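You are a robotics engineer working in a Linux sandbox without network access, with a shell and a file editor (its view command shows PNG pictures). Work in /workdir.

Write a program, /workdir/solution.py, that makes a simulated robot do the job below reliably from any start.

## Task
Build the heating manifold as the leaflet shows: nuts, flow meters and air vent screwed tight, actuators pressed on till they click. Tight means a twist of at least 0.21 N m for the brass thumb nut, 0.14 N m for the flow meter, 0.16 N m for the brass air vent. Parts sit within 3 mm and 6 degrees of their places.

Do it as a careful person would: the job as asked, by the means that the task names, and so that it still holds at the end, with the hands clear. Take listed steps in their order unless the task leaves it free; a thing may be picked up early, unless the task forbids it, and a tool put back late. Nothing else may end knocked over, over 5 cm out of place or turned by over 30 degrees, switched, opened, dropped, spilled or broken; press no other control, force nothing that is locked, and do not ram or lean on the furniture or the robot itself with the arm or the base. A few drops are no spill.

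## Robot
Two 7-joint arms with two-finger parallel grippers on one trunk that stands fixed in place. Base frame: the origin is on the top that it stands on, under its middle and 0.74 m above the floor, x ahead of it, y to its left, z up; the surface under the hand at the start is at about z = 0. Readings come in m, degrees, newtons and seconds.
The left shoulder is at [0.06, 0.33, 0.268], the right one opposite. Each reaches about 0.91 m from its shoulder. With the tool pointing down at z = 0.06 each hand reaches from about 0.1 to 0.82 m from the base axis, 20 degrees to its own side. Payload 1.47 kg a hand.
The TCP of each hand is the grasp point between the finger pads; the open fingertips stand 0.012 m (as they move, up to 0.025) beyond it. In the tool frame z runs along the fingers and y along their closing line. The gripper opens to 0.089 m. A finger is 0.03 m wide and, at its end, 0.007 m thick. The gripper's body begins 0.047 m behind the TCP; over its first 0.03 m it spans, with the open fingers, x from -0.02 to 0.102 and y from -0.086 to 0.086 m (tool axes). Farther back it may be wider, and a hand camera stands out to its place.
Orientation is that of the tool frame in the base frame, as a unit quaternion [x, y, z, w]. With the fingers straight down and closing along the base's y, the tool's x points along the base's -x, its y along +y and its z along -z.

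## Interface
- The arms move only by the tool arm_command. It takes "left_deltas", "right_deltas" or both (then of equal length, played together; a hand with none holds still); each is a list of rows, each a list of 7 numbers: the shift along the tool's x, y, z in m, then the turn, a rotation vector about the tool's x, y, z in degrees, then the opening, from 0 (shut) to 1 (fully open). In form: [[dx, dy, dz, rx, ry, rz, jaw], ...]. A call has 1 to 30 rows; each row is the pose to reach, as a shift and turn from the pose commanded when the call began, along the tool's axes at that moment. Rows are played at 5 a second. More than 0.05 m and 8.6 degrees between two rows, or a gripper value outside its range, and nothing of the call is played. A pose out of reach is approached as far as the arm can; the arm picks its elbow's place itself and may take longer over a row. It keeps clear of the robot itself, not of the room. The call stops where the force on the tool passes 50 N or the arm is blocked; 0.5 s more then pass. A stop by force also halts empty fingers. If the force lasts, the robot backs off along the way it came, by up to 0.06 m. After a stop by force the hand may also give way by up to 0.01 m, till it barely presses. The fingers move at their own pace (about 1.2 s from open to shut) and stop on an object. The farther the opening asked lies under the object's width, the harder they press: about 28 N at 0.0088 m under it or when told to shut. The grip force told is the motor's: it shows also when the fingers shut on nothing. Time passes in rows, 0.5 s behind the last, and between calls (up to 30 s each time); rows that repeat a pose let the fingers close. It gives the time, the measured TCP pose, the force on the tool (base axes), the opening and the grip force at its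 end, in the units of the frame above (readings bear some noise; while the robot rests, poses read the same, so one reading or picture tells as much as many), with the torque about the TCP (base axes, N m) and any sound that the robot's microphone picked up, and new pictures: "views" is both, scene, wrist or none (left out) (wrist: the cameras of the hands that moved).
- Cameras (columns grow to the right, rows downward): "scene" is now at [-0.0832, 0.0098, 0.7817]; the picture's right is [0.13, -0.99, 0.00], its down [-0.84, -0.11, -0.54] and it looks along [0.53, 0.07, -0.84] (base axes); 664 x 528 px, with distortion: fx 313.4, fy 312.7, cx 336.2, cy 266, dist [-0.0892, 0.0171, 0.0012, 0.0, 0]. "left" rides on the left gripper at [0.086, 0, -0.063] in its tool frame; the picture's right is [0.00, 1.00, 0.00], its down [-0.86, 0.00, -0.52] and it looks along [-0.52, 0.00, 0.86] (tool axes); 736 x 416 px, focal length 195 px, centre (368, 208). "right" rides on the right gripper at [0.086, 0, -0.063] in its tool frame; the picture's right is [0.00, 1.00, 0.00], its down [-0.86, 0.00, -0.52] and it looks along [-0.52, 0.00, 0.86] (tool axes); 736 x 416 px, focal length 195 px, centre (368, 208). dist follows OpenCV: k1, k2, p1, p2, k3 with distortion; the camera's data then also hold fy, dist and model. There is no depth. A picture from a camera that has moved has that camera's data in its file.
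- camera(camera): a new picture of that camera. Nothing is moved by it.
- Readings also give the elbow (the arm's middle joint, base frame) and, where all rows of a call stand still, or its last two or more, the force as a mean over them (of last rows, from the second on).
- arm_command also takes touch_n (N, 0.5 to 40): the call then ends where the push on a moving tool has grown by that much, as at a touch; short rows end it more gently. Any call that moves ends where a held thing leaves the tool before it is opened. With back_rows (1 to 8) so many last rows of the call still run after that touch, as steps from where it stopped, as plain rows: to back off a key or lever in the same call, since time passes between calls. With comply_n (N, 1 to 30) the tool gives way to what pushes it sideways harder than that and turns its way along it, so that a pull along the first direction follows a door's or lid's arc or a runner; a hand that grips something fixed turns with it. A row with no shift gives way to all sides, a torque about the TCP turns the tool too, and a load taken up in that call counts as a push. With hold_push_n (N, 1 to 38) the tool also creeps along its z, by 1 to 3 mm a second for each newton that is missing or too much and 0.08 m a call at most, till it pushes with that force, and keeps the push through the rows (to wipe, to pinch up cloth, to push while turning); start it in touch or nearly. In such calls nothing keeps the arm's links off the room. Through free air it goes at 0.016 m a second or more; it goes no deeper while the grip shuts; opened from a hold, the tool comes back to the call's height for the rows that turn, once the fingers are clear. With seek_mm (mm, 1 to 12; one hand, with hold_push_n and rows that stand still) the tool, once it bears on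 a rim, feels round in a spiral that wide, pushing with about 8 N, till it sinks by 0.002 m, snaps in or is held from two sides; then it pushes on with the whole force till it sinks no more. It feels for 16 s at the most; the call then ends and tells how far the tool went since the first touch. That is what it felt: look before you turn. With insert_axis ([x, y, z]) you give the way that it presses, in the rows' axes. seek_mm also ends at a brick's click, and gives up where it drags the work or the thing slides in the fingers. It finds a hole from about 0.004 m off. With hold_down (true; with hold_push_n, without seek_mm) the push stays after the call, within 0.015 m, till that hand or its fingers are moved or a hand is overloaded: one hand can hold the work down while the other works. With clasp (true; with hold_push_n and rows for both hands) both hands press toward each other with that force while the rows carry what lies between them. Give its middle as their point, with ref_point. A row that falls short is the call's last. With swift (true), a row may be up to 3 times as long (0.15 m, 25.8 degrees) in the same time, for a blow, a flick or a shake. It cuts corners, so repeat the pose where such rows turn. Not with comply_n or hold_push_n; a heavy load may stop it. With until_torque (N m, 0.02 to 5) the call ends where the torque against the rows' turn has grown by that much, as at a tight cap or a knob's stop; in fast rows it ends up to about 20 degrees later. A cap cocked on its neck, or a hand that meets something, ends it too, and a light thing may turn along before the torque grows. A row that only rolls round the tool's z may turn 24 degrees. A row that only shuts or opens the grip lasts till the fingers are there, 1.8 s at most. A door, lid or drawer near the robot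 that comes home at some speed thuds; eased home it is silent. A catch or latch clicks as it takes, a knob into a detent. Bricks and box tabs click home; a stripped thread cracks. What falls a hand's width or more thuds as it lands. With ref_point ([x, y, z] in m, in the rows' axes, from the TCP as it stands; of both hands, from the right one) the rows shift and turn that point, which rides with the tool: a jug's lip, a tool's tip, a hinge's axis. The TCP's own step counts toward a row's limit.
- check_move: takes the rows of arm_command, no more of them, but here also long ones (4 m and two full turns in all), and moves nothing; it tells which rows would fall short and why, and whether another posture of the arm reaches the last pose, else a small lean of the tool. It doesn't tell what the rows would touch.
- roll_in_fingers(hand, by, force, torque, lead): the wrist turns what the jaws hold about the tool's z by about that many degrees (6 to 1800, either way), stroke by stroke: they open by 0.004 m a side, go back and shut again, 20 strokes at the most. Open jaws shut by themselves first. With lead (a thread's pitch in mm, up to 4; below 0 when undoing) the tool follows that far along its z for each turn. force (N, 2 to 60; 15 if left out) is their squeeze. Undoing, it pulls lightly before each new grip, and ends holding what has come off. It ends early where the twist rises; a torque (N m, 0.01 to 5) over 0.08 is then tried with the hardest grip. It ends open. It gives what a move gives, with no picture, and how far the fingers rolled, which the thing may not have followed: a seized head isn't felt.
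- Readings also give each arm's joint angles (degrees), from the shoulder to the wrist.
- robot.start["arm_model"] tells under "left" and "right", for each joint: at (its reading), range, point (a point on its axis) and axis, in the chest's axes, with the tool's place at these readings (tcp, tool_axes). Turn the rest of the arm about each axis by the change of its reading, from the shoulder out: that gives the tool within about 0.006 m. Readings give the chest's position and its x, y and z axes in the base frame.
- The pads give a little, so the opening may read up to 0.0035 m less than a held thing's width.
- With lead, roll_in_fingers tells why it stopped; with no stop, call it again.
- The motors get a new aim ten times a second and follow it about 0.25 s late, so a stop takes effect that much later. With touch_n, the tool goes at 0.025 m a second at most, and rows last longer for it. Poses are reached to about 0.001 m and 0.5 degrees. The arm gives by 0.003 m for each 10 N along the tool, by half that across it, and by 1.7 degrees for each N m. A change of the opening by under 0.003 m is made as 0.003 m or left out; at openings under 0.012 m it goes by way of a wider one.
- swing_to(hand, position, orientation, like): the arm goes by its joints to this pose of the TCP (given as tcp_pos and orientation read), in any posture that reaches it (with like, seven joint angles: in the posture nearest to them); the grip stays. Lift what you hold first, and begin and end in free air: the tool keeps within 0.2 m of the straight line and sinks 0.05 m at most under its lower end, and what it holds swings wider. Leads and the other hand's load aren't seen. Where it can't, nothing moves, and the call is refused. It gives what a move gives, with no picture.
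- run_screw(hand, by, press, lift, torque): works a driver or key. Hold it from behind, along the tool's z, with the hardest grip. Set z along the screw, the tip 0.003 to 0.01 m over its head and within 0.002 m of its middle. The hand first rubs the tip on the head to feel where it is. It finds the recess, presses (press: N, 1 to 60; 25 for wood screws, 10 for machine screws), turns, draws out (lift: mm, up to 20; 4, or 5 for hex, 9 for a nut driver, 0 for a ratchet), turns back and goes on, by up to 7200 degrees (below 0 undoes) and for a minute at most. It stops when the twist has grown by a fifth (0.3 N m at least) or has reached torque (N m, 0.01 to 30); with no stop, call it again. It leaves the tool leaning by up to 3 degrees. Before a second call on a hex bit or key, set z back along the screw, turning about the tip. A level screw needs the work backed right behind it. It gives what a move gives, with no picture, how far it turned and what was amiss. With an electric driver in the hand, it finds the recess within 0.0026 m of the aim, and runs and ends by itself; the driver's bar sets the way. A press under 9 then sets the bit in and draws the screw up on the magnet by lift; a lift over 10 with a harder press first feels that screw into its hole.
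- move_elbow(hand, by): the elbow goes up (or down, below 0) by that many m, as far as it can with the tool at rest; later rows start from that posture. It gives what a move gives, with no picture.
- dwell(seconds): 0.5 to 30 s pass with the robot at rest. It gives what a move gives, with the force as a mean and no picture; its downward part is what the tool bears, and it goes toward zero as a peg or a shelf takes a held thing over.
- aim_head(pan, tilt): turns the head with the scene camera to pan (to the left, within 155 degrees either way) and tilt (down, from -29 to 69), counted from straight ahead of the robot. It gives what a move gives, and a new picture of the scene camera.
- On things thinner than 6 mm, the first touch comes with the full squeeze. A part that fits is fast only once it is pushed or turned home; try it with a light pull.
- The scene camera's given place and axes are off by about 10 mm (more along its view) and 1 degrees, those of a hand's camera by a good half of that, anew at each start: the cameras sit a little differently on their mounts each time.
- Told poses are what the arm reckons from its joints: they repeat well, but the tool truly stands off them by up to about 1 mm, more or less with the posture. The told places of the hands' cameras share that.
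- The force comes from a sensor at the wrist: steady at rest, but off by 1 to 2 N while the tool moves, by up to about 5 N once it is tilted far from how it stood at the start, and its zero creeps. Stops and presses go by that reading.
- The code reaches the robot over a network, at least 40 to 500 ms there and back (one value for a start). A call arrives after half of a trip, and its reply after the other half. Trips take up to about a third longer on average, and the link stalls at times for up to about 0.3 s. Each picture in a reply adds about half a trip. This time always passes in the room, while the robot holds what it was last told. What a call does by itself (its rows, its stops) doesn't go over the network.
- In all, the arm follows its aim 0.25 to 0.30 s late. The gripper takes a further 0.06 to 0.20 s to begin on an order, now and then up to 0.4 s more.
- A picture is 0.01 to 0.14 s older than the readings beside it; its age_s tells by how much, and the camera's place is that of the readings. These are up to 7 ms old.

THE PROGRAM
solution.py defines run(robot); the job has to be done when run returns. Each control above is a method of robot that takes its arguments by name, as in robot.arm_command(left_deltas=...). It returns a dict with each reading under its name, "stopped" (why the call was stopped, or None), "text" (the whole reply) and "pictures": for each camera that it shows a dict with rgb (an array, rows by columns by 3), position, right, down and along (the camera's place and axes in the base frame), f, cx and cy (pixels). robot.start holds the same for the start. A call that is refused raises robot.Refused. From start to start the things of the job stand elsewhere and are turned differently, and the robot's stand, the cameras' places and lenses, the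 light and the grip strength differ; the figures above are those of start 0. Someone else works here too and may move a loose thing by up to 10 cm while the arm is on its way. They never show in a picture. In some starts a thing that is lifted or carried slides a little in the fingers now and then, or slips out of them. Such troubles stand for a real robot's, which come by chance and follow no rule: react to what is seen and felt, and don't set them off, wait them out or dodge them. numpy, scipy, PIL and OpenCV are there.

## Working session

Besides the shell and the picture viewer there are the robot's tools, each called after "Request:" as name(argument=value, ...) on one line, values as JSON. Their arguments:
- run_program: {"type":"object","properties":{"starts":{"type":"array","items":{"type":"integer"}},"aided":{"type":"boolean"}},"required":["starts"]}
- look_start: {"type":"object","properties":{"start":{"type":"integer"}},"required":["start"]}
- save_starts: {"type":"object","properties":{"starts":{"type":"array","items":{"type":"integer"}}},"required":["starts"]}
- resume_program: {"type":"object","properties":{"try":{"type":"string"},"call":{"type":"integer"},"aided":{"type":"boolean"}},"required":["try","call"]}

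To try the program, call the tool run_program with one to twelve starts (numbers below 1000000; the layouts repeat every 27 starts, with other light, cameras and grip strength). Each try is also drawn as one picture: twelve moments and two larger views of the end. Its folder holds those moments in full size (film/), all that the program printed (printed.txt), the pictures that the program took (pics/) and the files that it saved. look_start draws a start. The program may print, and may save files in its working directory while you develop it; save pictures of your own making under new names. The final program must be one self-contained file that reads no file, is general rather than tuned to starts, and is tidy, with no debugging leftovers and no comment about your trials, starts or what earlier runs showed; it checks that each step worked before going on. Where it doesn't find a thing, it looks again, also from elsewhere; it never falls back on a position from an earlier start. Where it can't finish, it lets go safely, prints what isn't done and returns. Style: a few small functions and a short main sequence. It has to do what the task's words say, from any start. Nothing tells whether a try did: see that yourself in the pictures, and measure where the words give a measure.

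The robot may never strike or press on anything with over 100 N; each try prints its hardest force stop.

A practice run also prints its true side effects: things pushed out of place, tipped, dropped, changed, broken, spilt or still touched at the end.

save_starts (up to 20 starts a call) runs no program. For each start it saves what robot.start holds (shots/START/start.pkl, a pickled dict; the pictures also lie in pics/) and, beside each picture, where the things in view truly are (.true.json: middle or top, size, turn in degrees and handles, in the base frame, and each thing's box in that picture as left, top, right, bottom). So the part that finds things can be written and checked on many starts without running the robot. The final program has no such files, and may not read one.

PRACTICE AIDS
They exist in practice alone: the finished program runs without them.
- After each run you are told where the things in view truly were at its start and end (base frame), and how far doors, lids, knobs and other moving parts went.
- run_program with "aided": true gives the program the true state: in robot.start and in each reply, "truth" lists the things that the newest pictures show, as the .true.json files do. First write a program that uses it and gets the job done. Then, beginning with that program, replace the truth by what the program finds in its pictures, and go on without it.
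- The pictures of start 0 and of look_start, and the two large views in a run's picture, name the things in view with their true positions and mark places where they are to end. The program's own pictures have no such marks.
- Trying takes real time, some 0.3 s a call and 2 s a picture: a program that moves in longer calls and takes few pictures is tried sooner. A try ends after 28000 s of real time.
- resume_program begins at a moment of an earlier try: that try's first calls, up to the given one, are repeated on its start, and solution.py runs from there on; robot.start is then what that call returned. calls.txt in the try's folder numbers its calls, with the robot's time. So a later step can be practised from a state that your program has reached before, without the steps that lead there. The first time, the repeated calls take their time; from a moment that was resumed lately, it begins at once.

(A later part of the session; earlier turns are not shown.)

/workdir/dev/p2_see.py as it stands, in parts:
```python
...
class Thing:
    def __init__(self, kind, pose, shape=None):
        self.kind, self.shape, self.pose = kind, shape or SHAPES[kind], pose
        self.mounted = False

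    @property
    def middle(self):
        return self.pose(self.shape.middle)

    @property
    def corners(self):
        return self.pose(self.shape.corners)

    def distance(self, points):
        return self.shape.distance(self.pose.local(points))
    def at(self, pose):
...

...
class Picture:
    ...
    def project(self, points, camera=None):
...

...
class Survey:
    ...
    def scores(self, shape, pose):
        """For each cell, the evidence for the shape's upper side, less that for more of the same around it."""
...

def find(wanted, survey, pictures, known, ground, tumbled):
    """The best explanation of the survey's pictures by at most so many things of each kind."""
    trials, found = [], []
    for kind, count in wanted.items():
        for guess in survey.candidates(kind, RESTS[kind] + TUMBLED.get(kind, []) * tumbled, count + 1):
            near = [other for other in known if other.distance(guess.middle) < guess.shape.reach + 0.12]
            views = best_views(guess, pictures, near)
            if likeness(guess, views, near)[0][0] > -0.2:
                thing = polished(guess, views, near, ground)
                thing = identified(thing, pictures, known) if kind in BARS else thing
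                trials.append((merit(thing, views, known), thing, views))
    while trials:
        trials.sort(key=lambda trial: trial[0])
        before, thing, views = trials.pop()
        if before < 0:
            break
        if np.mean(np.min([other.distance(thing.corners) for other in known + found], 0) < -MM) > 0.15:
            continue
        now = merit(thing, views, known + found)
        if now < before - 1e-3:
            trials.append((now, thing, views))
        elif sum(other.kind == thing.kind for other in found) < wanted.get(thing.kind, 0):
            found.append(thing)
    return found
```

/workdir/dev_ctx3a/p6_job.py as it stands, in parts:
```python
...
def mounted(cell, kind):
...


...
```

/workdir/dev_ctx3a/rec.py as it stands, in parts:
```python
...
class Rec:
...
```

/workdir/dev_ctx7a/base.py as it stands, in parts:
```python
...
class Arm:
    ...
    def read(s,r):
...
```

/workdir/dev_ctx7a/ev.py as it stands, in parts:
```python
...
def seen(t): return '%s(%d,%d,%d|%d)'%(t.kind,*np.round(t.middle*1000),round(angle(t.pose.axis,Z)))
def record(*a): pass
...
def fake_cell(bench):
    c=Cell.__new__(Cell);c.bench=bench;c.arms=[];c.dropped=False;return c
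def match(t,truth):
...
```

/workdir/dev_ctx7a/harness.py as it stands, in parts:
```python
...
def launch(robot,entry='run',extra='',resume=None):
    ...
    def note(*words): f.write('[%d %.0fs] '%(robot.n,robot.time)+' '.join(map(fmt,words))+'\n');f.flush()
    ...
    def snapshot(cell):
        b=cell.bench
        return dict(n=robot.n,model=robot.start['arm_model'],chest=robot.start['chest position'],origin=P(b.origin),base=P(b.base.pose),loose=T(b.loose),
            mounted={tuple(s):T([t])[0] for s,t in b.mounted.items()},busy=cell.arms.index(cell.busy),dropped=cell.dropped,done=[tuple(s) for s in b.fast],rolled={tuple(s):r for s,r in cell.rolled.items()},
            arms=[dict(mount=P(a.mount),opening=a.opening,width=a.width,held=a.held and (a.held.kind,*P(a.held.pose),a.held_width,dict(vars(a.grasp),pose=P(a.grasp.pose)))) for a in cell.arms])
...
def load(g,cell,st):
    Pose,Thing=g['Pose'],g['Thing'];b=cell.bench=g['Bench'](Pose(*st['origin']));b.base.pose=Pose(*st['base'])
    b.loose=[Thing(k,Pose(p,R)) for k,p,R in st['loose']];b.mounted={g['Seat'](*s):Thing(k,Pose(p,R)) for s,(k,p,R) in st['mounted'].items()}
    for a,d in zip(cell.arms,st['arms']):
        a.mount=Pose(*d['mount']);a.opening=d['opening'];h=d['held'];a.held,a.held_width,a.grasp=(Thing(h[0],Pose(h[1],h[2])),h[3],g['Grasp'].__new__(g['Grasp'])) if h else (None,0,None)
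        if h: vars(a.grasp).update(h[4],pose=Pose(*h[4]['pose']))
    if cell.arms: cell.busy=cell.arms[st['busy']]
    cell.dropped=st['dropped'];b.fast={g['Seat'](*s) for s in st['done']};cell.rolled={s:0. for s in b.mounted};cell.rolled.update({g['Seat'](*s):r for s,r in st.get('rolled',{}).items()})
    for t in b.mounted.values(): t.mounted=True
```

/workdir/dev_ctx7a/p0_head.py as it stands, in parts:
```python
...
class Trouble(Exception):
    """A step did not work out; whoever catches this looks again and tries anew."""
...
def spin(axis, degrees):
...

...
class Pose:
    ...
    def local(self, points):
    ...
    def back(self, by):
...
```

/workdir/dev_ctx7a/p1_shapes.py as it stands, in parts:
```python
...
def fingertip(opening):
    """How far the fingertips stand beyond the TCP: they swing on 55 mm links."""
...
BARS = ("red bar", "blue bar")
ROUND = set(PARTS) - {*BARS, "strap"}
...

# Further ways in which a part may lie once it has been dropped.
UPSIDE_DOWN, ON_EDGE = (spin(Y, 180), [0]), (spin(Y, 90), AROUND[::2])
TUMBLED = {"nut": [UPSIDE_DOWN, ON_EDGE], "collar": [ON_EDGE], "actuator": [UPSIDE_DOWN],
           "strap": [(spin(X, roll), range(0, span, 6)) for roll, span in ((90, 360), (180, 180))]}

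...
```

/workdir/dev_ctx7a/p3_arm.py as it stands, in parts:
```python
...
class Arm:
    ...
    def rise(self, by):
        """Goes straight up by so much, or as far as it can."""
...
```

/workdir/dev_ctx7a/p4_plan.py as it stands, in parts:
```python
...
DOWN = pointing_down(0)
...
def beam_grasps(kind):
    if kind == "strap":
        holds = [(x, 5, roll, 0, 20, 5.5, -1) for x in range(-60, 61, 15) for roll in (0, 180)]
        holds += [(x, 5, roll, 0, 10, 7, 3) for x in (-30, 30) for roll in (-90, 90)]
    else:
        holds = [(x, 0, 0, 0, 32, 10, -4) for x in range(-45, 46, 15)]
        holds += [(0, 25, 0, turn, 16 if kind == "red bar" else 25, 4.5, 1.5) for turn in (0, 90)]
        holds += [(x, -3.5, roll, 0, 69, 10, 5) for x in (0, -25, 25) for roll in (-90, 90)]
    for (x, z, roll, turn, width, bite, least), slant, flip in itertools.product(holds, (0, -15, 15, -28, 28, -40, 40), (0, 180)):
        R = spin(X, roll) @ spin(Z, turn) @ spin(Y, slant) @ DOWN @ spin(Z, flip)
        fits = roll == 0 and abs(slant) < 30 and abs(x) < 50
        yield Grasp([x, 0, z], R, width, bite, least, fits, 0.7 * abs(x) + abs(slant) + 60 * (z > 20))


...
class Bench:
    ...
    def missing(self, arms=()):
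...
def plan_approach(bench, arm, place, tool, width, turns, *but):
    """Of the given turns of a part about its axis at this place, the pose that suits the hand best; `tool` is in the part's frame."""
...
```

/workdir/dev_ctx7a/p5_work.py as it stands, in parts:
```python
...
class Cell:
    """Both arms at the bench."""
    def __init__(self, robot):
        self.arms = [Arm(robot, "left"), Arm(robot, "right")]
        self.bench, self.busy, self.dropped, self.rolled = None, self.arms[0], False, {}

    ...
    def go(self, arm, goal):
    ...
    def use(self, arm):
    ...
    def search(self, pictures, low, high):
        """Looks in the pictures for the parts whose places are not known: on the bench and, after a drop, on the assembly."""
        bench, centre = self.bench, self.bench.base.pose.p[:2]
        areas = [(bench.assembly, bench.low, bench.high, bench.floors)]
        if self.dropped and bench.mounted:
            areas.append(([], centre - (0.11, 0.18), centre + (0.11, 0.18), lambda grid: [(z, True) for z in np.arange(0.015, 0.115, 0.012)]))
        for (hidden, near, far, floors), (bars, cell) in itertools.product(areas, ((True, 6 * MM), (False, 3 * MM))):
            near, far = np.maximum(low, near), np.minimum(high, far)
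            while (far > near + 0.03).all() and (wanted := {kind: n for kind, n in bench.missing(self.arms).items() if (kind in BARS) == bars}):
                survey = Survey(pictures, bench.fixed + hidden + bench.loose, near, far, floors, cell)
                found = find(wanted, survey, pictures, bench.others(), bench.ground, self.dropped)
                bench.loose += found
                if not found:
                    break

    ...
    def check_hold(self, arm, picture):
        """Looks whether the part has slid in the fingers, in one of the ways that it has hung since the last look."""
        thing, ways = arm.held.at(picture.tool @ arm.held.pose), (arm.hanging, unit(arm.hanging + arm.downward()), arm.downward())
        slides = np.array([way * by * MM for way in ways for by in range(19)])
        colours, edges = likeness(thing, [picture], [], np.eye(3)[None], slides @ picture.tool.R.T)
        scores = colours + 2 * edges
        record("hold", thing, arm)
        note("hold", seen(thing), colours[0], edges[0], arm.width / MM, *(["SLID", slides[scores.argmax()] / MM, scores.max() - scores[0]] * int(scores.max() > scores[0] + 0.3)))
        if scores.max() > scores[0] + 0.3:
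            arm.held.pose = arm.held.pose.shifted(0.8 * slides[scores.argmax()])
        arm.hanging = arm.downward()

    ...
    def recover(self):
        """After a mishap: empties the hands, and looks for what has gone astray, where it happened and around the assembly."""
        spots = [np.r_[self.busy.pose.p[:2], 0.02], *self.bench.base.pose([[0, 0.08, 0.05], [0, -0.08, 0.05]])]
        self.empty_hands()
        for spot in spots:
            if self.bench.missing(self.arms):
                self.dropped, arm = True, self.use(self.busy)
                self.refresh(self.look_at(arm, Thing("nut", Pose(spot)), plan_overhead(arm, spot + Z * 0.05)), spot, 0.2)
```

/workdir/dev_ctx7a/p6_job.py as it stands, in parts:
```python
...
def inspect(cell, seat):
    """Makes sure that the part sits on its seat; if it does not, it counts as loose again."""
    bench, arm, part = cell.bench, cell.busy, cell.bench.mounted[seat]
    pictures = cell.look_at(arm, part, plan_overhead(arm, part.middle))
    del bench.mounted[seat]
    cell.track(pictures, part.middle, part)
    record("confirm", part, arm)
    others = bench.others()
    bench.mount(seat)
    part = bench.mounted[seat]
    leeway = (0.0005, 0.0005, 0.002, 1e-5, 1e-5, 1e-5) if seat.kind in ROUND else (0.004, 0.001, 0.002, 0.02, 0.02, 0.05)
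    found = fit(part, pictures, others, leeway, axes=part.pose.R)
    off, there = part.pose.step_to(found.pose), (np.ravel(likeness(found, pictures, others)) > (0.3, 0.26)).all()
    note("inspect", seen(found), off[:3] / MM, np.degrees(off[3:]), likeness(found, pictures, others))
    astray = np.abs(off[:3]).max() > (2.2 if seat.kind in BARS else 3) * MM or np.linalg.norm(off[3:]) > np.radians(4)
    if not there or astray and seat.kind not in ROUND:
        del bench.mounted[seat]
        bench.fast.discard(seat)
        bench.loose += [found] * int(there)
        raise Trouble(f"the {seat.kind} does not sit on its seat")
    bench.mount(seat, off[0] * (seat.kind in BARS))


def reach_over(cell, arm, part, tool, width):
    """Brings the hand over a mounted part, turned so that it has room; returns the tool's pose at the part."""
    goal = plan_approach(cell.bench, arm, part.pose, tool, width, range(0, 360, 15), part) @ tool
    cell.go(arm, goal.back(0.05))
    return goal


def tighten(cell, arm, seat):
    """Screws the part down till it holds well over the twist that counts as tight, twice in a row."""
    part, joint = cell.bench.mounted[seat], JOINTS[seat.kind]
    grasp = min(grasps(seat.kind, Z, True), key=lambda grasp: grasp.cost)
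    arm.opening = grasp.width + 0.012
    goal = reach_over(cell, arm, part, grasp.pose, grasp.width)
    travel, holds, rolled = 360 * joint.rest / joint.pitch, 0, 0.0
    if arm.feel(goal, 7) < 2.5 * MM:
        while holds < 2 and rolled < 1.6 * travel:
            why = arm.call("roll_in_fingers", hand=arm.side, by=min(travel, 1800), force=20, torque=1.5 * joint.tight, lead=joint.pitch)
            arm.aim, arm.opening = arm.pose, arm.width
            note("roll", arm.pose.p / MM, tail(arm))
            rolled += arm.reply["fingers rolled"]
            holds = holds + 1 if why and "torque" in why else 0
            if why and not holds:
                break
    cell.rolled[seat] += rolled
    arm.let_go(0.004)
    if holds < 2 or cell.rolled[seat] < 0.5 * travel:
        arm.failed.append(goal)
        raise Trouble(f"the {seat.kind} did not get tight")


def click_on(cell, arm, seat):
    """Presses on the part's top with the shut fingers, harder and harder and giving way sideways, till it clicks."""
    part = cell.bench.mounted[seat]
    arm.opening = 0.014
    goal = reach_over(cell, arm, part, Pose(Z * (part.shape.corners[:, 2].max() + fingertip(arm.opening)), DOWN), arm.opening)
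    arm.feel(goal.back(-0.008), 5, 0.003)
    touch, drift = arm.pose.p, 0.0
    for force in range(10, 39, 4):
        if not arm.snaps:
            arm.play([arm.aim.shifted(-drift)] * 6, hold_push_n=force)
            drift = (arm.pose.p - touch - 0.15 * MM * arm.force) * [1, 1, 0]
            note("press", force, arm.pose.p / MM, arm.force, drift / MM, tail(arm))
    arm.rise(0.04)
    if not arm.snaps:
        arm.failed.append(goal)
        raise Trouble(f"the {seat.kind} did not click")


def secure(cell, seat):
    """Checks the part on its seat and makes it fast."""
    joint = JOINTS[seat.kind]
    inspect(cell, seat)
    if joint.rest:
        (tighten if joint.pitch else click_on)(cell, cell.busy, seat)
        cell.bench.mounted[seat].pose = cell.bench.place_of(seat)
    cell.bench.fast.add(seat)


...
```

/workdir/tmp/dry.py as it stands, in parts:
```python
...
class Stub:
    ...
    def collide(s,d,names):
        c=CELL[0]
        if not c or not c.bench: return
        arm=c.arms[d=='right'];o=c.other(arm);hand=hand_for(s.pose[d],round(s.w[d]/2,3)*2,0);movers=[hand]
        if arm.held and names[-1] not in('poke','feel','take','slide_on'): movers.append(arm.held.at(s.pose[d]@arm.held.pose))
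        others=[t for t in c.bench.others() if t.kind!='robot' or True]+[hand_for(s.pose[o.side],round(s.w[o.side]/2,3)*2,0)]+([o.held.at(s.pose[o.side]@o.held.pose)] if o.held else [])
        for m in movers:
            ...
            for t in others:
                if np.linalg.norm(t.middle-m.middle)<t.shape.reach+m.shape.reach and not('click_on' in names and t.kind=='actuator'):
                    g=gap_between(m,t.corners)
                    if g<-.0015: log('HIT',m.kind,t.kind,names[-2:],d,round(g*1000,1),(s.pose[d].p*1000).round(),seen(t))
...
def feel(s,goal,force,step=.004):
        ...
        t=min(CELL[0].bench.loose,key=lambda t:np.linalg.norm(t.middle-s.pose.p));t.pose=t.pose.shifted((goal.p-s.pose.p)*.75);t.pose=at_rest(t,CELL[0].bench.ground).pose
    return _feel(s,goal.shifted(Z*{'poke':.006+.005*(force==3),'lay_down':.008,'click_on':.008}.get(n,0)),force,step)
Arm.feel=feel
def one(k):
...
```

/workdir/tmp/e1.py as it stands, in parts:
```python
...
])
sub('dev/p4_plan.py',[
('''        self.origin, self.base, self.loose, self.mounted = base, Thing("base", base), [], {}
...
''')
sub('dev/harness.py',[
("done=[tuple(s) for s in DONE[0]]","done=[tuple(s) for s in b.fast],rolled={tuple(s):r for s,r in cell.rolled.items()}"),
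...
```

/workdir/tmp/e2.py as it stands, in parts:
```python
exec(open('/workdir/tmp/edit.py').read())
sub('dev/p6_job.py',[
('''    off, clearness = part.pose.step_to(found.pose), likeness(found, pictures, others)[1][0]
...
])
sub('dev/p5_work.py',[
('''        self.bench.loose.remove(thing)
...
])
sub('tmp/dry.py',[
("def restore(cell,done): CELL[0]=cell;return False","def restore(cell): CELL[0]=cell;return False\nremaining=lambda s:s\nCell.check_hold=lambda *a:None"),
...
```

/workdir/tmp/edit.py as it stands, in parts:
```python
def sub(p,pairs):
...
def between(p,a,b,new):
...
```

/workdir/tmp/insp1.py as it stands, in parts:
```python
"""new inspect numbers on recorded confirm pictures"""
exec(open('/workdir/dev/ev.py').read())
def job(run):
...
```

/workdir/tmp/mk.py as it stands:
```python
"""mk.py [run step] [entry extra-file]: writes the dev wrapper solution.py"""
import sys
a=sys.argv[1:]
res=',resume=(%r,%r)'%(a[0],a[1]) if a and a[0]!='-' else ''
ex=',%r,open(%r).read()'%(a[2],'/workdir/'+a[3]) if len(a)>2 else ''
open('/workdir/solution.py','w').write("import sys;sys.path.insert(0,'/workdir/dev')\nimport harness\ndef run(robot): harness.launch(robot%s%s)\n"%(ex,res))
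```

```bash
cd /workdir; cat > tmp/e8a.py <<'E'
exec(open('/workdir/tmp/edit.py').read())
sub('dev/p1_shapes.py',[
('''# Further ways in which a part may lie once it has been dropped.
''','''# Further ways in which a part may lie once it has gone astray. A strap on its back is not looked for: only touch tells it from an upright one.
'''),
('''           "strap": [(spin(X, roll), range(0, span, 6)) for roll, span in ((90, 360), (180, 180))]}''',
'''           "red thermometer": [ON_EDGE], "blue thermometer": [ON_EDGE], "strap": [(spin(X, 90), range(0, 360, 6)), (spin(X, 180), [])]}'''),
])
sub('dev/p2_see.py',[
('def find(wanted, survey, pictures, known, ground, tumbled):','def find(wanted, survey, pictures, known, ground, astray):'),
('TUMBLED.get(kind, []) * tumbled','TUMBLED.get(kind, []) * (kind in astray)'),
])
sub('dev/p4_plan.py',[
('for x in (0, -25, 25) for roll in (-90, 90)]','for x in (0, -12, 12) for roll in (-90, 90)]'),
])
sub('dev/p5_work.py',[
('self.bench, self.busy, self.dropped, self.rolled = None, self.arms[0], False, {}','self.bench, self.busy, self.astray, self.rolled = None, self.arms[0], set(), {}'),
('        if self.dropped and bench.mounted:','        if self.astray & set(bench.missing(self.arms)) and bench.mounted:'),
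('bench.ground, self.dropped)','bench.ground, self.astray)'),
('''            if self.bench.missing(self.arms):
                self.dropped, arm = True, self.use(self.busy)
''','''            if missing := self.bench.missing(self.arms):
                self.astray.update(missing)
                arm = self.use(self.busy)
'''),
('''        scores = colours + 2 * edges
        record("hold", thing, arm)
        note("hold", seen(thing), colours[0], edges[0], arm.width / MM, *(["SLID", slides[scores.argmax()] / MM, scores.max() - scores[0]] * int(scores.max() > scores[0] + 0.3)))
        if scores.max() > scores[0] + 0.3:
''','''        scores = colours + 2 * edges
        slid = scores.max() > scores[np.linalg.norm(slides, axis=1) < 3.5 * MM].max() + 0.25
        record("hold", thing, arm)
        note("hold", seen(thing), colours[0], edges[0], arm.width / MM, *(["SLID", slides[scores.argmax()] / MM, scores.max() - scores[0]] * int(slid)))
        if slid:
'''),
])
between('dev/p6_job.py','def reach_over','def tighten','''def reach_over(cell, arm, part, tool, width, spot=(0, 0, 0)):
    """Brings the hand over a spot on a mounted part, turned so that it has room; returns the tool's pose there."""
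    goal = plan_approach(cell.bench, arm, part.pose @ Pose(spot), tool, width, range(0, 360, 15), part) @ tool
    cell.go(arm, goal.back(0.05))
    return goal


def touch(cell, arm, part, spot, opening):
    """Feels down onto a spot on a mounted part with the fingertips; returns where the tool should have stopped."""
    arm.opening = opening
    goal = reach_over(cell, arm, part, Pose(Z * fingertip(opening), DOWN), opening, spot)
    arm.feel(goal.back(-0.008), 4, 0.003)
    return goal


def feel_lips(cell, arm, seat):
    """Makes sure that the strap lies with its lips down; if it does not, it counts as loose again."""
    strap = cell.bench.mounted[seat]
    goal = touch(cell, arm, strap, (0.063, 0, 0.010), 0.0)
    proud = (arm.pose.p - goal.p)[2]
    note("lips", proud / MM)
    arm.rise(0.04)
    if proud > 3 * MM:
        cell.bench.unmount(seat, strap.at(strap.pose @ Pose(Z * 0.010, spin(X, 180))))
        raise Trouble("the strap lies on its back")


''')
sub('dev/p6_job.py',[
('''    arm.opening = 0.014
    goal = reach_over(cell, arm, part, Pose(Z * (part.shape.corners[:, 2].max() + fingertip(arm.opening)), DOWN), arm.opening)
    arm.feel(goal.back(-0.008), 5, 0.003)
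    touch, drift = arm.pose.p, 0.0
''','''    goal = touch(cell, arm, part, Z * part.shape.corners[:, 2].max(), 0.014)
    start, drift = arm.pose.p, 0.0
'''),
('(arm.pose.p - touch - 0.15','(arm.pose.p - start - 0.15'),
('''    astray = np.abs(off[:3]).max() > (2.2 if seat.kind in BARS else 3) * MM or np.linalg.norm(off[3:]) > np.radians(4)
    if not there or astray and seat.kind not in ROUND:
        del bench.mounted[seat]
        bench.fast.discard(seat)
        bench.loose += [found] * int(there)
''','''    askew = (np.abs(off[:3]) > np.array([2 if seat.kind in BARS else 3, 3, 3]) * MM).any() or np.linalg.norm(off[3:]) > np.radians(4)
    if not there or askew and seat.kind not in ROUND:
        bench.unmount(seat, *[found] * int(there))
'''),
('''    if joint.rest:
        (tighten''','''    if seat.kind == "strap":
        feel_lips(cell, cell.busy, seat)
    elif joint.rest:
        (tighten'''),
])
sub('dev/p4_plan.py',[
('''    @property
    def assembly(self):''','''    def unmount(self, seat, *loose):
        del self.mounted[seat]
        self.fast.discard(seat)
        self.loose += loose

    @property
    def assembly(self):'''),
])
sub('dev/harness.py',[('dropped=cell.dropped','dropped=set(cell.astray)'),("cell.dropped=st['dropped'];","cell.astray=st['dropped'] if isinstance(st['dropped'],set) else set(g['PARTS']) if st['dropped'] else set();")])
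sub('dev/ev.py',[('c.dropped=False','c.astray=set()')])
sub('tmp/dry.py',[("'click_on':.008}","'touch':.008}"),("not('click_on' in names and t.kind=='actuator')","not('touch' in names and t.kind in('actuator','strap') or 'click_on' in names and t.kind=='actuator')")])
E
python3 tmp/e8a.py; grep -n "dropped" dev/*.py tmp/look1.py tmp/top4.py; cat tmp/insp1.py | head -30; cat tmp/look1.py
```

```text
dev/harness.py:28:            mounted={tuple(s):T([t])[0] for s,t in b.mounted.items()},busy=cell.arms.index(cell.busy),dropped=set(cell.astray),done=[tuple(s) for s in b.fast],rolled={tuple(s):r for s,r in cell.rolled.items()},
dev/harness.py:56:    cell.astray=st['dropped'] if isinstance(st['dropped'],set) else set(g['PARTS']) if st['dropped'] else set();b.fast={g['Seat'](*s) for s in st['done']};cell.rolled={s:0. for s in b.mounted};cell.rolled.update({g['Seat'](*s):r for s,r in st.get('rolled',{}).items()})
tmp/top4.py:1:"""false positives of the search for a dropped part, when none is there"""
tmp/top4.py:8:        b.mounted[seat]=t;t.mounted=True;c.dropped=True;c.arms=[]
"""new inspect numbers on recorded confirm pictures"""
exec(open('/workdir/dev/ev.py').read())
def job(run):
    out=[]
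    for r,c,t,pics,truth in records(run,('confirm',)):
        b=c.bench;seat=min((s for st in LEAFLET for s in st if s.kind==t.kind),key=lambda s:np.linalg.norm(b.place_of(s).p-t.pose.p))
        h=(t.pose.p-b.place_of(seat).p)[2]/MM;others=b.others();part=t.at(b.place_of(seat,h))
        leeway = (0.0005, 0.0005, 0.002, 1e-5, 1e-5, 1e-5) if seat.kind in ROUND else (0.004, 0.001, 0.002, 0.02, 0.02, 0.05)
        f=fit(part,pics,others,leeway,axes=part.pose.R);off=part.pose.step_to(f.pose);u=match(part,truth)
        out.append((run[-3:],r['n'],t.kind,round(h),off*[1e3,1e3,1e3,57.3,57.3,57.3],np.ravel(likeness(f,pics,others)),None if u is None else np.r_[(u['centre']-part.middle)@part.pose.R*1e3,u['tilt']]))
    return out
res=[x for o in pmap(job,RUNS('02[34]_*')) for x in o];pickle.dump(res,open('/workdir/tmp/insp1.pkl','wb'))
np.set_printoptions(precision=1,suppress=True,linewidth=200)
for k in PARTS:
    for h in sorted({x[3] for x in res if x[2]==k}):
        xs=[x for x in res if x[2]==k and x[3]==h];o=np.array([x[4] for x in xs]);l=np.array([x[5] for x in xs])
        print(k,h,len(xs),'med',np.median(o,0),'lo',o.min(0),'hi',o.max(0),'edge',np.sort(l[:,1])[:3].round(2).tolist(),'col',np.sort(l[:,0])[:3].round(2).tolist())
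for x in res:
    if x[2] not in ROUND and (np.abs(x[4][:3]).max()>1.2 or np.abs(x[4][3:]).max()>1.2) or x[5][1]<.3: print(*x)
import sys
exec(open('/workdir/dev/ev.py').read())
if len(sys.argv)>2: exec(open(sys.argv[2]).read())
def job(run):
    out=[]
    for r,c,t,pics,truth in records(run,('look',)):
        if not re.search(sys.argv[1],t.kind): continue
        b=c.bench;old=min(b.loose,key=lambda o:np.linalg.norm(o.middle-t.middle));others=b.others(old)
        new=polished(old,pics,others,b.ground);u=match(new,truth)
        if u is None: continue
        e,dt,dy=errors(new,u);out.append((run[-3:],r['n'],t.kind,u['tilt'],e,dt,dy,np.ravel(likeness(new,pics,others))))
    return out
import re
d=sum(pmap(job,RUNS(os.environ.get('RUNS','023_*'))),[]);res=collections.defaultdict(list)
for run,n,k,tilt,e,dt,dy,lk in d:
    res[k].append([*e,dt,dy,*lk])
    if np.linalg.norm(e)>4 or abs(dt)>7 or abs(dy)>2.5 or lk[0]<0.6 or lk[1]<0.25: print(run,n,k,tilt,e.round(1),round(dt),round(dy,1),lk.round(2))
for k,v in res.items():
    v=np.array(v);print('%-16s'%k,len(v),'mean',v.mean(0).round(1),'rms',np.sqrt((v[:,:5]**2).mean(0)).round(1))
```

```bash
cd /workdir; export OMP_NUM_THREADS=1 OPENBLAS_NUM_THREADS=1; python3 tmp/dry.py -v 3 5 > tmp/dry.out 2>&1; grep -v "take \(nut\|collar\|meter\|actuator\|vent\)" tmp/dry.out | cut -c1-200
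```

```text
L3 cpu 48 sim 1901 calls 588 The manifold is built.
  ELBOW right [ 105.  -44.  -85.  109.  -45.   80. -148.]
  SHORT ik right ['use', 'park'] [ 532. -346.  300.] tilt 10 [ 166. -112.   -6.  108. -137.  167. -143.]
  SHORT ik right ['use', 'park'] [ 523. -354.  300.] tilt 15 [ 166. -112.   -6.  108. -137.  167. -143.]
  SHORT ik right ['use', 'park'] [ 514. -362.  300.] tilt 20 [ 166. -112.   -6.  108. -137.  167. -143.]
  SHORT ik right ['use', 'park'] [ 505. -369.  300.] tilt 24 [ 166. -112.   -6.  108. -137.  167. -143.]
  SHORT ik right ['use', 'park'] [ 496. -377.  300.] tilt 28 [ 166. -112.   -6.  108. -137.  167. -143.]
  SHORT ik right ['use', 'park'] [ 487. -385.  300.] tilt 31 [ 166. -112.   -6.  108. -137.  167. -143.]
  SHORT ik right ['use', 'park'] [ 478. -393.  300.] tilt 34 [ 166. -112.   -6.  108. -137.  167. -143.]
  SHORT ik right ['use', 'park'] [ 469. -401.  300.] tilt 36 [ 166. -112.   -6.  108. -137.  167. -143.]
  SHORT ik right ['use', 'park'] [ 461. -409.  300.] tilt 38 [ 166. -112.   -6.  108. -137.  167. -143.]
  SHORT ik right ['use', 'park'] [ 452. -416.  300.] tilt 39 [ 166. -112.   -6.  108. -137.  167. -143.]
  SHORT ik right ['use', 'park'] [ 443. -424.  300.] tilt 40 [ 166. -112.   -6.  108. -137.  167. -143.]
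  SHORT ik right ['use', 'park'] [ 434. -432.  300.] tilt 40 [ 166. -112.   -6.  108. -137.  167. -143.]
  SHORT ik right ['use', 'park'] [ 425. -440.  300.] tilt 40 [ 166. -112.   -6.  108. -137.  167. -143.]
  SHORT ik right ['use', 'park'] [ 416. -448.  300.] tilt 39 [ 166. -112.   -6.  108. -137.  167. -143.]
  SHORT ik right ['use', 'park'] [ 407. -456.  300.] tilt 38 [ 166. -112.   -6.  108. -137.  167. -143.]
  SHORT ik right ['use', 'park'] [ 398. -464.  300.] tilt 36 [ 166. -112.   -6.  108. -137.  167. -143.]
  SHORT ik right ['use', 'park'] [ 389. -471.  300.] tilt 34 [ 166. -112.   -6.  108. -137.  167. -143.]
  SHORT ik right ['use', 'park'] [ 380. -479.  300.] tilt 32 [ 166. -112.   -6.  108. -137.  167. -143.]
  SHORT ik right ['use', 'park'] [ 371. -487.  300.] tilt 29 [ 166. -112.   -6.  108. -137.  167. -143.]
  SHORT ik right ['use', 'park'] [ 362. -495.  300.] tilt 26 [ 166. -112.   -6.  108. -137.  167. -143.]
  SHORT ik right ['use', 'park'] [ 358. -499.  300.] tilt 24 [ 166. -112.   -6.  108. -137.  167. -143.]
  SHORT ik right ['use', 'park'] [ 354. -503.  300.] tilt 23 [ 166. -112.   -6.  108. -137.  167. -143.]
  SHORT ik right ['use', 'park'] [ 349. -507.  300.] tilt 21 [ 166. -112.   -6.  108. -137.  167. -143.]
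  SHORT ik right ['use', 'park'] [ 345. -511.  300.] tilt 19 [ 166. -112.   -6.  108. -137.  167. -143.]
  SHORT ik right ['use', 'park'] [ 340. -515.  300.] tilt 17 [ 166. -112.   -6.  108. -137.  167. -143.]
  SHORT ik right ['use', 'park'] [ 336. -519.  300.] tilt 16 [ 166. -112.   -6.  108. -137.  167. -143.]
  STUCK right [ 540.78214286 -337.95357143  300.        ] [ 165.61770563 -112.14203149   -6.47810514  107.50927729 -136.98193606
  167.19134846 -142.64883491] for [ 160. -550.  300.]
  SWING right ['use', 'park'] [ 172. -102.   -2.   99. -151.  171. -152.] [-45. -29.   1. 122.   1.  87. -43.]
  laid down actuator(192,-125,30|90)
  take blue bar(259,223,30|86) left tilt 46 cost 380 fits 0 spare 9.0
  laid down blue bar(193,425,47|0)
  take red bar(420,463,46|0) left tilt 0 cost 0 fits 1 spare 16.0
  take blue bar(193,425,47|0) left tilt 15 cost 60 fits 1 spare 16.0
  take strap(217,133,14|3) left tilt 3 cost 5 fits 1 spare 16.0
  take strap(157,89,11|7) left tilt 7 cost 17 fits 1 spare 16.0
  laid down nut(192,100,16|0)
  laid down collar(192,-225,16|0)
  take blue thermometer(501,-334,24|0) right tilt 0 cost 0 fits 1 spare 16.0
  take red thermometer(345,-175,24|0) right tilt 0 cost 0 fits 1 spare 16.0
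L5 cpu 73 sim 1860 calls 572 The manifold is built.
  take blue bar(408,295,50|1) left tilt 1 cost 1 fits 1 spare 16.0
  take red bar(385,506,22|96) left tilt 6 cost 77 fits 0 spare 16.0
  take strap(273,-96,16|0) right tilt 0 cost 5 fits 1 spare 16.0
  take strap(247,194,13|3) left tilt 3 cost 35 fits 1 spare 16.0
  laid down nut(243,50,16|0)
  laid down collar(243,-75,24|90)
  take red thermometer(502,-268,24|0) right tilt 0 cost 0 fits 1 spare 16.0
  take blue thermometer(351,-394,11|53) right tilt 33 cost 62 fits 1 spare 16.0
```

```bash
cd /workdir; export OMP_NUM_THREADS=1 OPENBLAS_NUM_THREADS=1; diff dev_ctx7a/p2_see.py dev/p2_see.py; time RUNS='024_*' python3 tmp/look1.py . | cut -c1-200; cat > tmp/oldout.py <<'E'
def outline(self, thing, others=()):
    points, tangents = thing.shape.outline(thing.pose.local(self.camera.p))
    uv = self.project(thing.pose(points))
    along = self.project(thing.pose(points + tangents * MM)) - uv
E
sed -n '/along = self.project/,/return points/p' dev_ctx7a/p2_see.py | tail -n +2 | sed 's/^    //' >> tmp/oldout.py; echo "Picture.outline=outline" >> tmp/oldout.py; cat tmp/oldout.py;  RUNS='024_*' python3 tmp/look1.py . tmp/oldout.py | cut -c1-200
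```

```text
162,163c162,163
<         length = np.linalg.norm(along, axis=1)
<         keep = self.shows(thing.pose(points), others) & (length > 0.25 * length.max(initial=0))
---
>         length = np.linalg.norm(along, axis=1) * self.camera.local(thing.pose(points))[:, 2] / self.focal
>         keep = self.shows(thing.pose(points), others) & (length > 0.3 * MM)
393c393
< def find(wanted, survey, pictures, known, ground, tumbled):
---
> def find(wanted, survey, pictures, known, ground, astray):
397c397
<         for guess in survey.candidates(kind, RESTS[kind] + TUMBLED.get(kind, []) * tumbled, count + 1):
---
>         for guess in survey.candidates(kind, RESTS[kind] + TUMBLED.get(kind, []) * (kind in astray), count + 1):
137 120 strap 5 [1.2 1.6 5. ] 2 -0.1 [1.86 0.73]
137 141 strap 4 [-2.4 -1.2 -3. ] 3 0.7 [1.78 0.62]
143 137 strap 5 [ 2.5 -0.2  4. ] 1 -0.3 [1.91 0.78]
144 141 strap 4 [-0.8  2.   3.9] 3 0.6 [1.91 0.78]
145 204 nut 17 [-0.6 -0.   1.4] -17 0 [1.89 0.54]
145 301 meter 83 [-0.6 -1.9  0.3] -7 0 [1.12 0.23]
145 425 collar 0 [-1.8  0.1 -3.4] 8 0 [1.85 0.64]
149 317 meter 97 [-1.8  2.8 -4.4] 6 0 [1.31 0.33]
151 324 strap 0 [-0.2  0.7 -0.5] 180 0.1 [1.79 0.62]
151 338 strap 0 [ 0.1 -2.   4.1] 178 -0.3 [1.48 0.7 ]
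157 293 meter 85 [-3.9  4.7 -4. ] -4 0 [1.19 0.34]
red bar          18 mean [ 0.6 -0.2  0.7  1.7 -0.1  1.7  0.5] rms [0.8 1.2 1.  2.9 0.3]
blue bar         13 mean [ 1.1 -0.1  0.1  1.4 -0.   1.6  0.5] rms [1.2 1.  0.7 2.7 0.3]
strap            29 mean [-0.1 -0.   0.6 13.   0.1  1.8  0.7] rms [ 1.1  1.   2.1 47.1  0.4]
nut              28 mean [ 0.3 -0.2  0.  -0.6  0.   1.8  0.7] rms [0.8 0.8 0.3 3.2 0. ]
meter            40 mean [-0.6  0.1 -0.9 -0.3  0.   1.3  0.3] rms [1.1 1.2 1.4 1.9 0. ]
collar           49 mean [ 0.1 -0.1 -0.5 -0.1  0.   1.9  0.7] rms [0.7 0.7 0.9 1.6 0. ]
vent             12 mean [ 0.   0.1 -0.6 -0.   0.   1.8  0.5] rms [0.7 0.5 0.9 0.1 0. ]
actuator         12 mean [-0.1 -0.1 -0.2 -0.   0.   1.8  0.5] rms [0.6 0.7 0.3 0.  0. ]
red thermometer  13 mean [-0.2 -0.2 -0.8  0.1  0.   1.9  0.6] rms [0.5 0.6 0.9 0.2 0. ]
blue thermometer 12 mean [-0.1 -0.1 -0.8  0.   0.   1.9  0.7] rms [0.6 0.6 0.8 0.  0. ]
def outline(self, thing, others=()):
    points, tangents = thing.shape.outline(thing.pose.local(self.camera.p))
    uv = self.project(thing.pose(points))
    along = self.project(thing.pose(points + tangents * MM)) - uv
    length = np.linalg.norm(along, axis=1)
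    keep = self.shows(thing.pose(points), others) & (length > 0.25 * length.max(initial=0))
    return points[keep], uv[keep], unit(along[keep][:, ::-1] * [1, -1])
Picture.outline=outline
137 120 strap 5 [1.  2.3 3.5] -5 0.2 [1.87 0.63]
137 141 strap 4 [-2.4 -1.3 -3. ] 3 0.7 [1.78 0.63]
142 62 blue bar 0 [ 2.4  1.8 -3.4] 9 0.1 [1.51 0.54]
143 137 strap 5 [ 1.9 -0.5  4.3] 2 -0.2 [1.93 0.76]
144 141 strap 4 [-0.8  2.   3.9] 3 0.6 [1.91 0.78]
145 204 nut 17 [-0.6 -0.   1.4] -17 0 [1.89 0.54]
145 425 collar 0 [-1.8  0.1 -3.4] 8 0 [1.85 0.64]
151 271 blue bar 0 [-1.3 -0.5  0.3] 7 -0.9 [1.77 0.56]
151 324 strap 0 [-0.2  0.7 -0.5] 180 0.1 [1.79 0.62]
151 338 strap 0 [ 0.1 -2.   4.1] 178 -0.3 [1.48 0.7 ]
157 293 meter 85 [-4.2  4.7 -4. ] -5 0 [1.14 0.31]
red bar          18 mean [ 0.7 -0.3  0.2  1.  -0.1  1.7  0.5] rms [0.9 0.9 0.6 2.5 0.5]
blue bar         13 mean [ 1.1 -0.  -0.5  2.4 -0.2  1.6  0.5] rms [1.4 1.1 1.6 4.  0.4]
strap            29 mean [-0.2 -0.   0.6 12.8  0.1  1.8  0.7] rms [ 1.   1.1  2.  47.1  0.4]
nut              28 mean [ 0.3 -0.3  0.  -0.6  0.   1.8  0.7] rms [0.8 0.8 0.3 3.2 0. ]
meter            40 mean [-0.6  0.1 -0.8 -0.3  0.   1.3  0.3] rms [1.1 1.1 1.3 1.4 0. ]
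collar           49 mean [ 0.1 -0.1 -0.5 -0.1  0.   1.9  0.7] rms [0.7 0.7 0.9 1.6 0. ]
vent             12 mean [-0.1  0.1 -0.6 -0.2  0.   1.8  0.5] rms [0.8 0.5 0.7 0.5 0. ]
actuator         12 mean [-0.1 -0.1 -0.2 -0.   0.   1.8  0.5] rms [0.6 0.7 0.3 0.  0. ]
red thermometer  13 mean [-0.2 -0.2 -0.8  0.1  0.   1.9  0.7] rms [0.5 0.6 0.9 0.2 0. ]
blue thermometer 12 mean [-0.1 -0.1 -0.8  0.   0.   1.9  0.7] rms [0.6 0.6 0.8 0.  0. ]
real	1m4.944s
user	2m2.264s
sys	0m0.445s
```

```bash
cd /workdir; cat > tmp/moved.py <<'E'
import sys;sys.path.insert(0,'/workdir/dev')
from rec import calls
import numpy as np,glob,re
for run in sorted(glob.glob('/workdir/runs/02[34]_*')):
    notes=open(run+'/notes.txt').read().split('\n')
    for i,l in enumerate(notes):
        if 'did not close' in l:
            tk=[x for x in notes[:i] if ' take ' in x][-1];nx=[x for x in notes[i:] if ' take ' in x][:1]
            print(run[-7:],tk[:75],'|',notes[i-1][-28:],'->',nx[0][:60] if nx else '')
E
python3 tmp/moved.py | cut -c1-220; python3 tmp/fin.py 024 | cut -c1-220
```

```text
tart150 [97 224s] take strap(242,148,16|0){-1.1,0.7,0.5|0} left tilt 0 cost 0 fits  | 9s] short 9.65 width 36.3 20 -> [108 245s] take strap(257,-133,17|0){0.2,0.2,0.5|0} right ti
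tart150 [324 1115s] take meter(156,-261,11|97){1.5,2.6,0.3|0} right tilt 33 cost 17 | 1s] short 18.4 width 40.7 25 -> [336 1144s] take meter(158,-260,11|97){-0.1,2.1,0.4|0} left 
tart150 [336 1144s] take meter(158,-260,11|97){-0.1,2.1,0.4|0} left tilt 33 cost 20 | 0s] short 16.6 width 40.7 25 -> [352 1177s] take meter(157,-261,11|97){1.3,2.5,0.4|0} right 
tart150 [352 1177s] take meter(157,-261,11|97){1.3,2.5,0.4|0} right tilt 33 cost 23 | 4s] short 18.3 width 41.1 25 -> [390 1272s] take meter(158,-260,11|97){0.4,2.0,0.4|0} left t
tart150 [390 1272s] take meter(158,-260,11|97){0.4,2.0,0.4|0} left tilt 33 cost 263 | 278s] short 16 width 40.7 25 -> [406 1306s] take meter(157,-261,11|97){1.4,2.7,0.4|0} right 
tart158 [144 323s] take strap(243,51,17|0){0.1,0.4,0.4|0} left tilt 0 cost 0 fits 1 | 8s] short 9.96 width 36.4 20 -> [159 348s] take strap(270,118,17|0){-0.5,-1.4,0.4|0} left ti
tart139 [206 581s] take nut(216,158,16|0){-1.0,-0.2,0.1|0} right tilt 0 cost 21 fit | s] short 0.393 width 16.9 28 -> [224 616s] take nut(209,74,16|0){-0.5,0.4,0.1|0} left tilt 0
tart144 [405 1402s] take collar(305,-117,16|0){-0.2,-0.8,0.3|0} right tilt 0 cost 0 |  short 0.654 width 19.2 30.6 -> [420 1425s] take collar(383,-79,16|0){-0.3,-1.0,0.4|0} right
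tart151 [106 255s] take red bar(306,464,25|90){-0.8,1.9,-0.2|0} left tilt 0 cost 89 | 63s] short 0.358 width 58 69 -> [121 289s] take red bar(305,464,26|90){-0.4,-0.2,-0.9|0} lef
tart151 [121 289s] take red bar(305,464,26|90){-0.4,-0.2,-0.9|0} left tilt 0 cost 9 | s] short 0.301 width 58.8 69 -> [136 317s] take red bar(306,464,26|90){-0.5,-0.0,-1.1|0} lef
tart151 [136 317s] take red bar(306,464,26|90){-0.5,-0.0,-1.1|0} left tilt 0 cost 1 | s] short 0.546 width 58.8 69 -> [187 467s] take red bar(305,462,26|90){-0.4,0.9,-0.7|0} left
tart151 [187 467s] take red bar(305,462,26|90){-0.4,0.9,-0.7|0} left tilt 28 cost 1 | 476s] short 1.05 width 58 69 -> [202 496s] take red bar(306,461,25|90){-0.2,1.1,0.0|0} left 
tart151 [202 496s] take red bar(306,461,25|90){-0.2,1.1,0.0|0} left tilt 0 cost 164 | 05s] short 0.458 width 58 69 -> [217 530s] take red bar(306,462,26|90){0.2,0.2,-0.9|0} left 
tart151 [324 716s] take strap(173,197,17|180){0.2,-0.7,0.5|-180} left tilt 15 cost  | 6 721s] short 13 width 36 20 -> [338 737s] take strap(213,154,21|178){-0.1,2.0,-4.1|-178} le
tart154 [456 1486s] take collar(543,-346,16|0){0.1,-0.1,0.4|0} right tilt 0 cost 0  | ] short 15.2 width 46.4 30.6 -> [470 1508s] take collar(544,-346,16|0){-0.7,-0.1,0.2|0} righ
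tart155 [139 310s] take strap(152,196,13|7){0.7,-2.8,-0.4|-2} left tilt 9 cost 55 f | 9s] short 0.934 width 9.6 20 -> [156 341s] take strap(90,184,7|0){0.1,0.2,1.1|0} left tilt 1
137 [408. -50.] yaw -0.0 [44.  0. 60.] [-44.  -1.  60.] [-1. 88. 79.] [  0. -89.  79.]
139 [358.   0.] yaw -0.0 [45.  1. 60.] [-44.   1.  60.] [  0. -87.  79.] [ 1. 89. 79.]
142 [408.  50.] yaw -0.0 [45.  1. 60.] [-44.  -1.  60.] [ 0. 88. 79.] [  2. -88.  79.]
143 [407.5  50. ] yaw 0.3 [44.5  0.7 60. ] [-45.5  -0.7  60. ] [ 1. 88. 79.] [ -1. -88.  79.]
144 [408. 100.] yaw -0.0 [45. -2. 60.] [-44.   1.  60.] [ -1. -90.  79.] [ 2. 89. 79.]
145 [408.  50.] yaw -0.0 [46.  1. 60.] [-44.   1.  60.] [  2. -87.  79.] [ 0. 89. 79.]
146 [358.   0.] yaw -0.0 [45.  2. 60.] [-44.   1.  60.] [  1. -87.  79.] [ 0. 90. 79.]
149 [358.   0.] yaw -0.0 [45.  1. 60.] [-44.   0.  60.] [ 1. 89. 79.] [  1. -88.  79.]
151 [359.5  99. ] yaw 1.0 [45.5 -1.8 60. ] [-44.5  -2.2  60. ] [ -1. -89.  84.] [ 2. 87. 79.]
154 [408.   0.] yaw -0.0 [45. -1. 60.] [-44.  -1.  60.] [ 1. 87. 79.] [  1. -89.  79.]
155 [358. 100.] yaw -0.0 [44.  1. 60.] [-44.  -2.  60.] [  1. -89.  79.] [ 1. 87. 79.]
157 [408.  50.] yaw -0.0 [46. -1. 60.] [-44.   0.  60.] [ 2. 88. 79.] [  1. -88.  79.]
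```

```bash
cd /workdir; cp -r dev dev_ctx8a; python3 tmp/mk.py; cat solution.py
df -h /workdir | tail -1
```

```text
import sys;sys.path.insert(0,'/workdir/dev')
import harness
def run(robot): harness.launch(robot)
/dev/vda        252G  5.7G   76G   7% /
```

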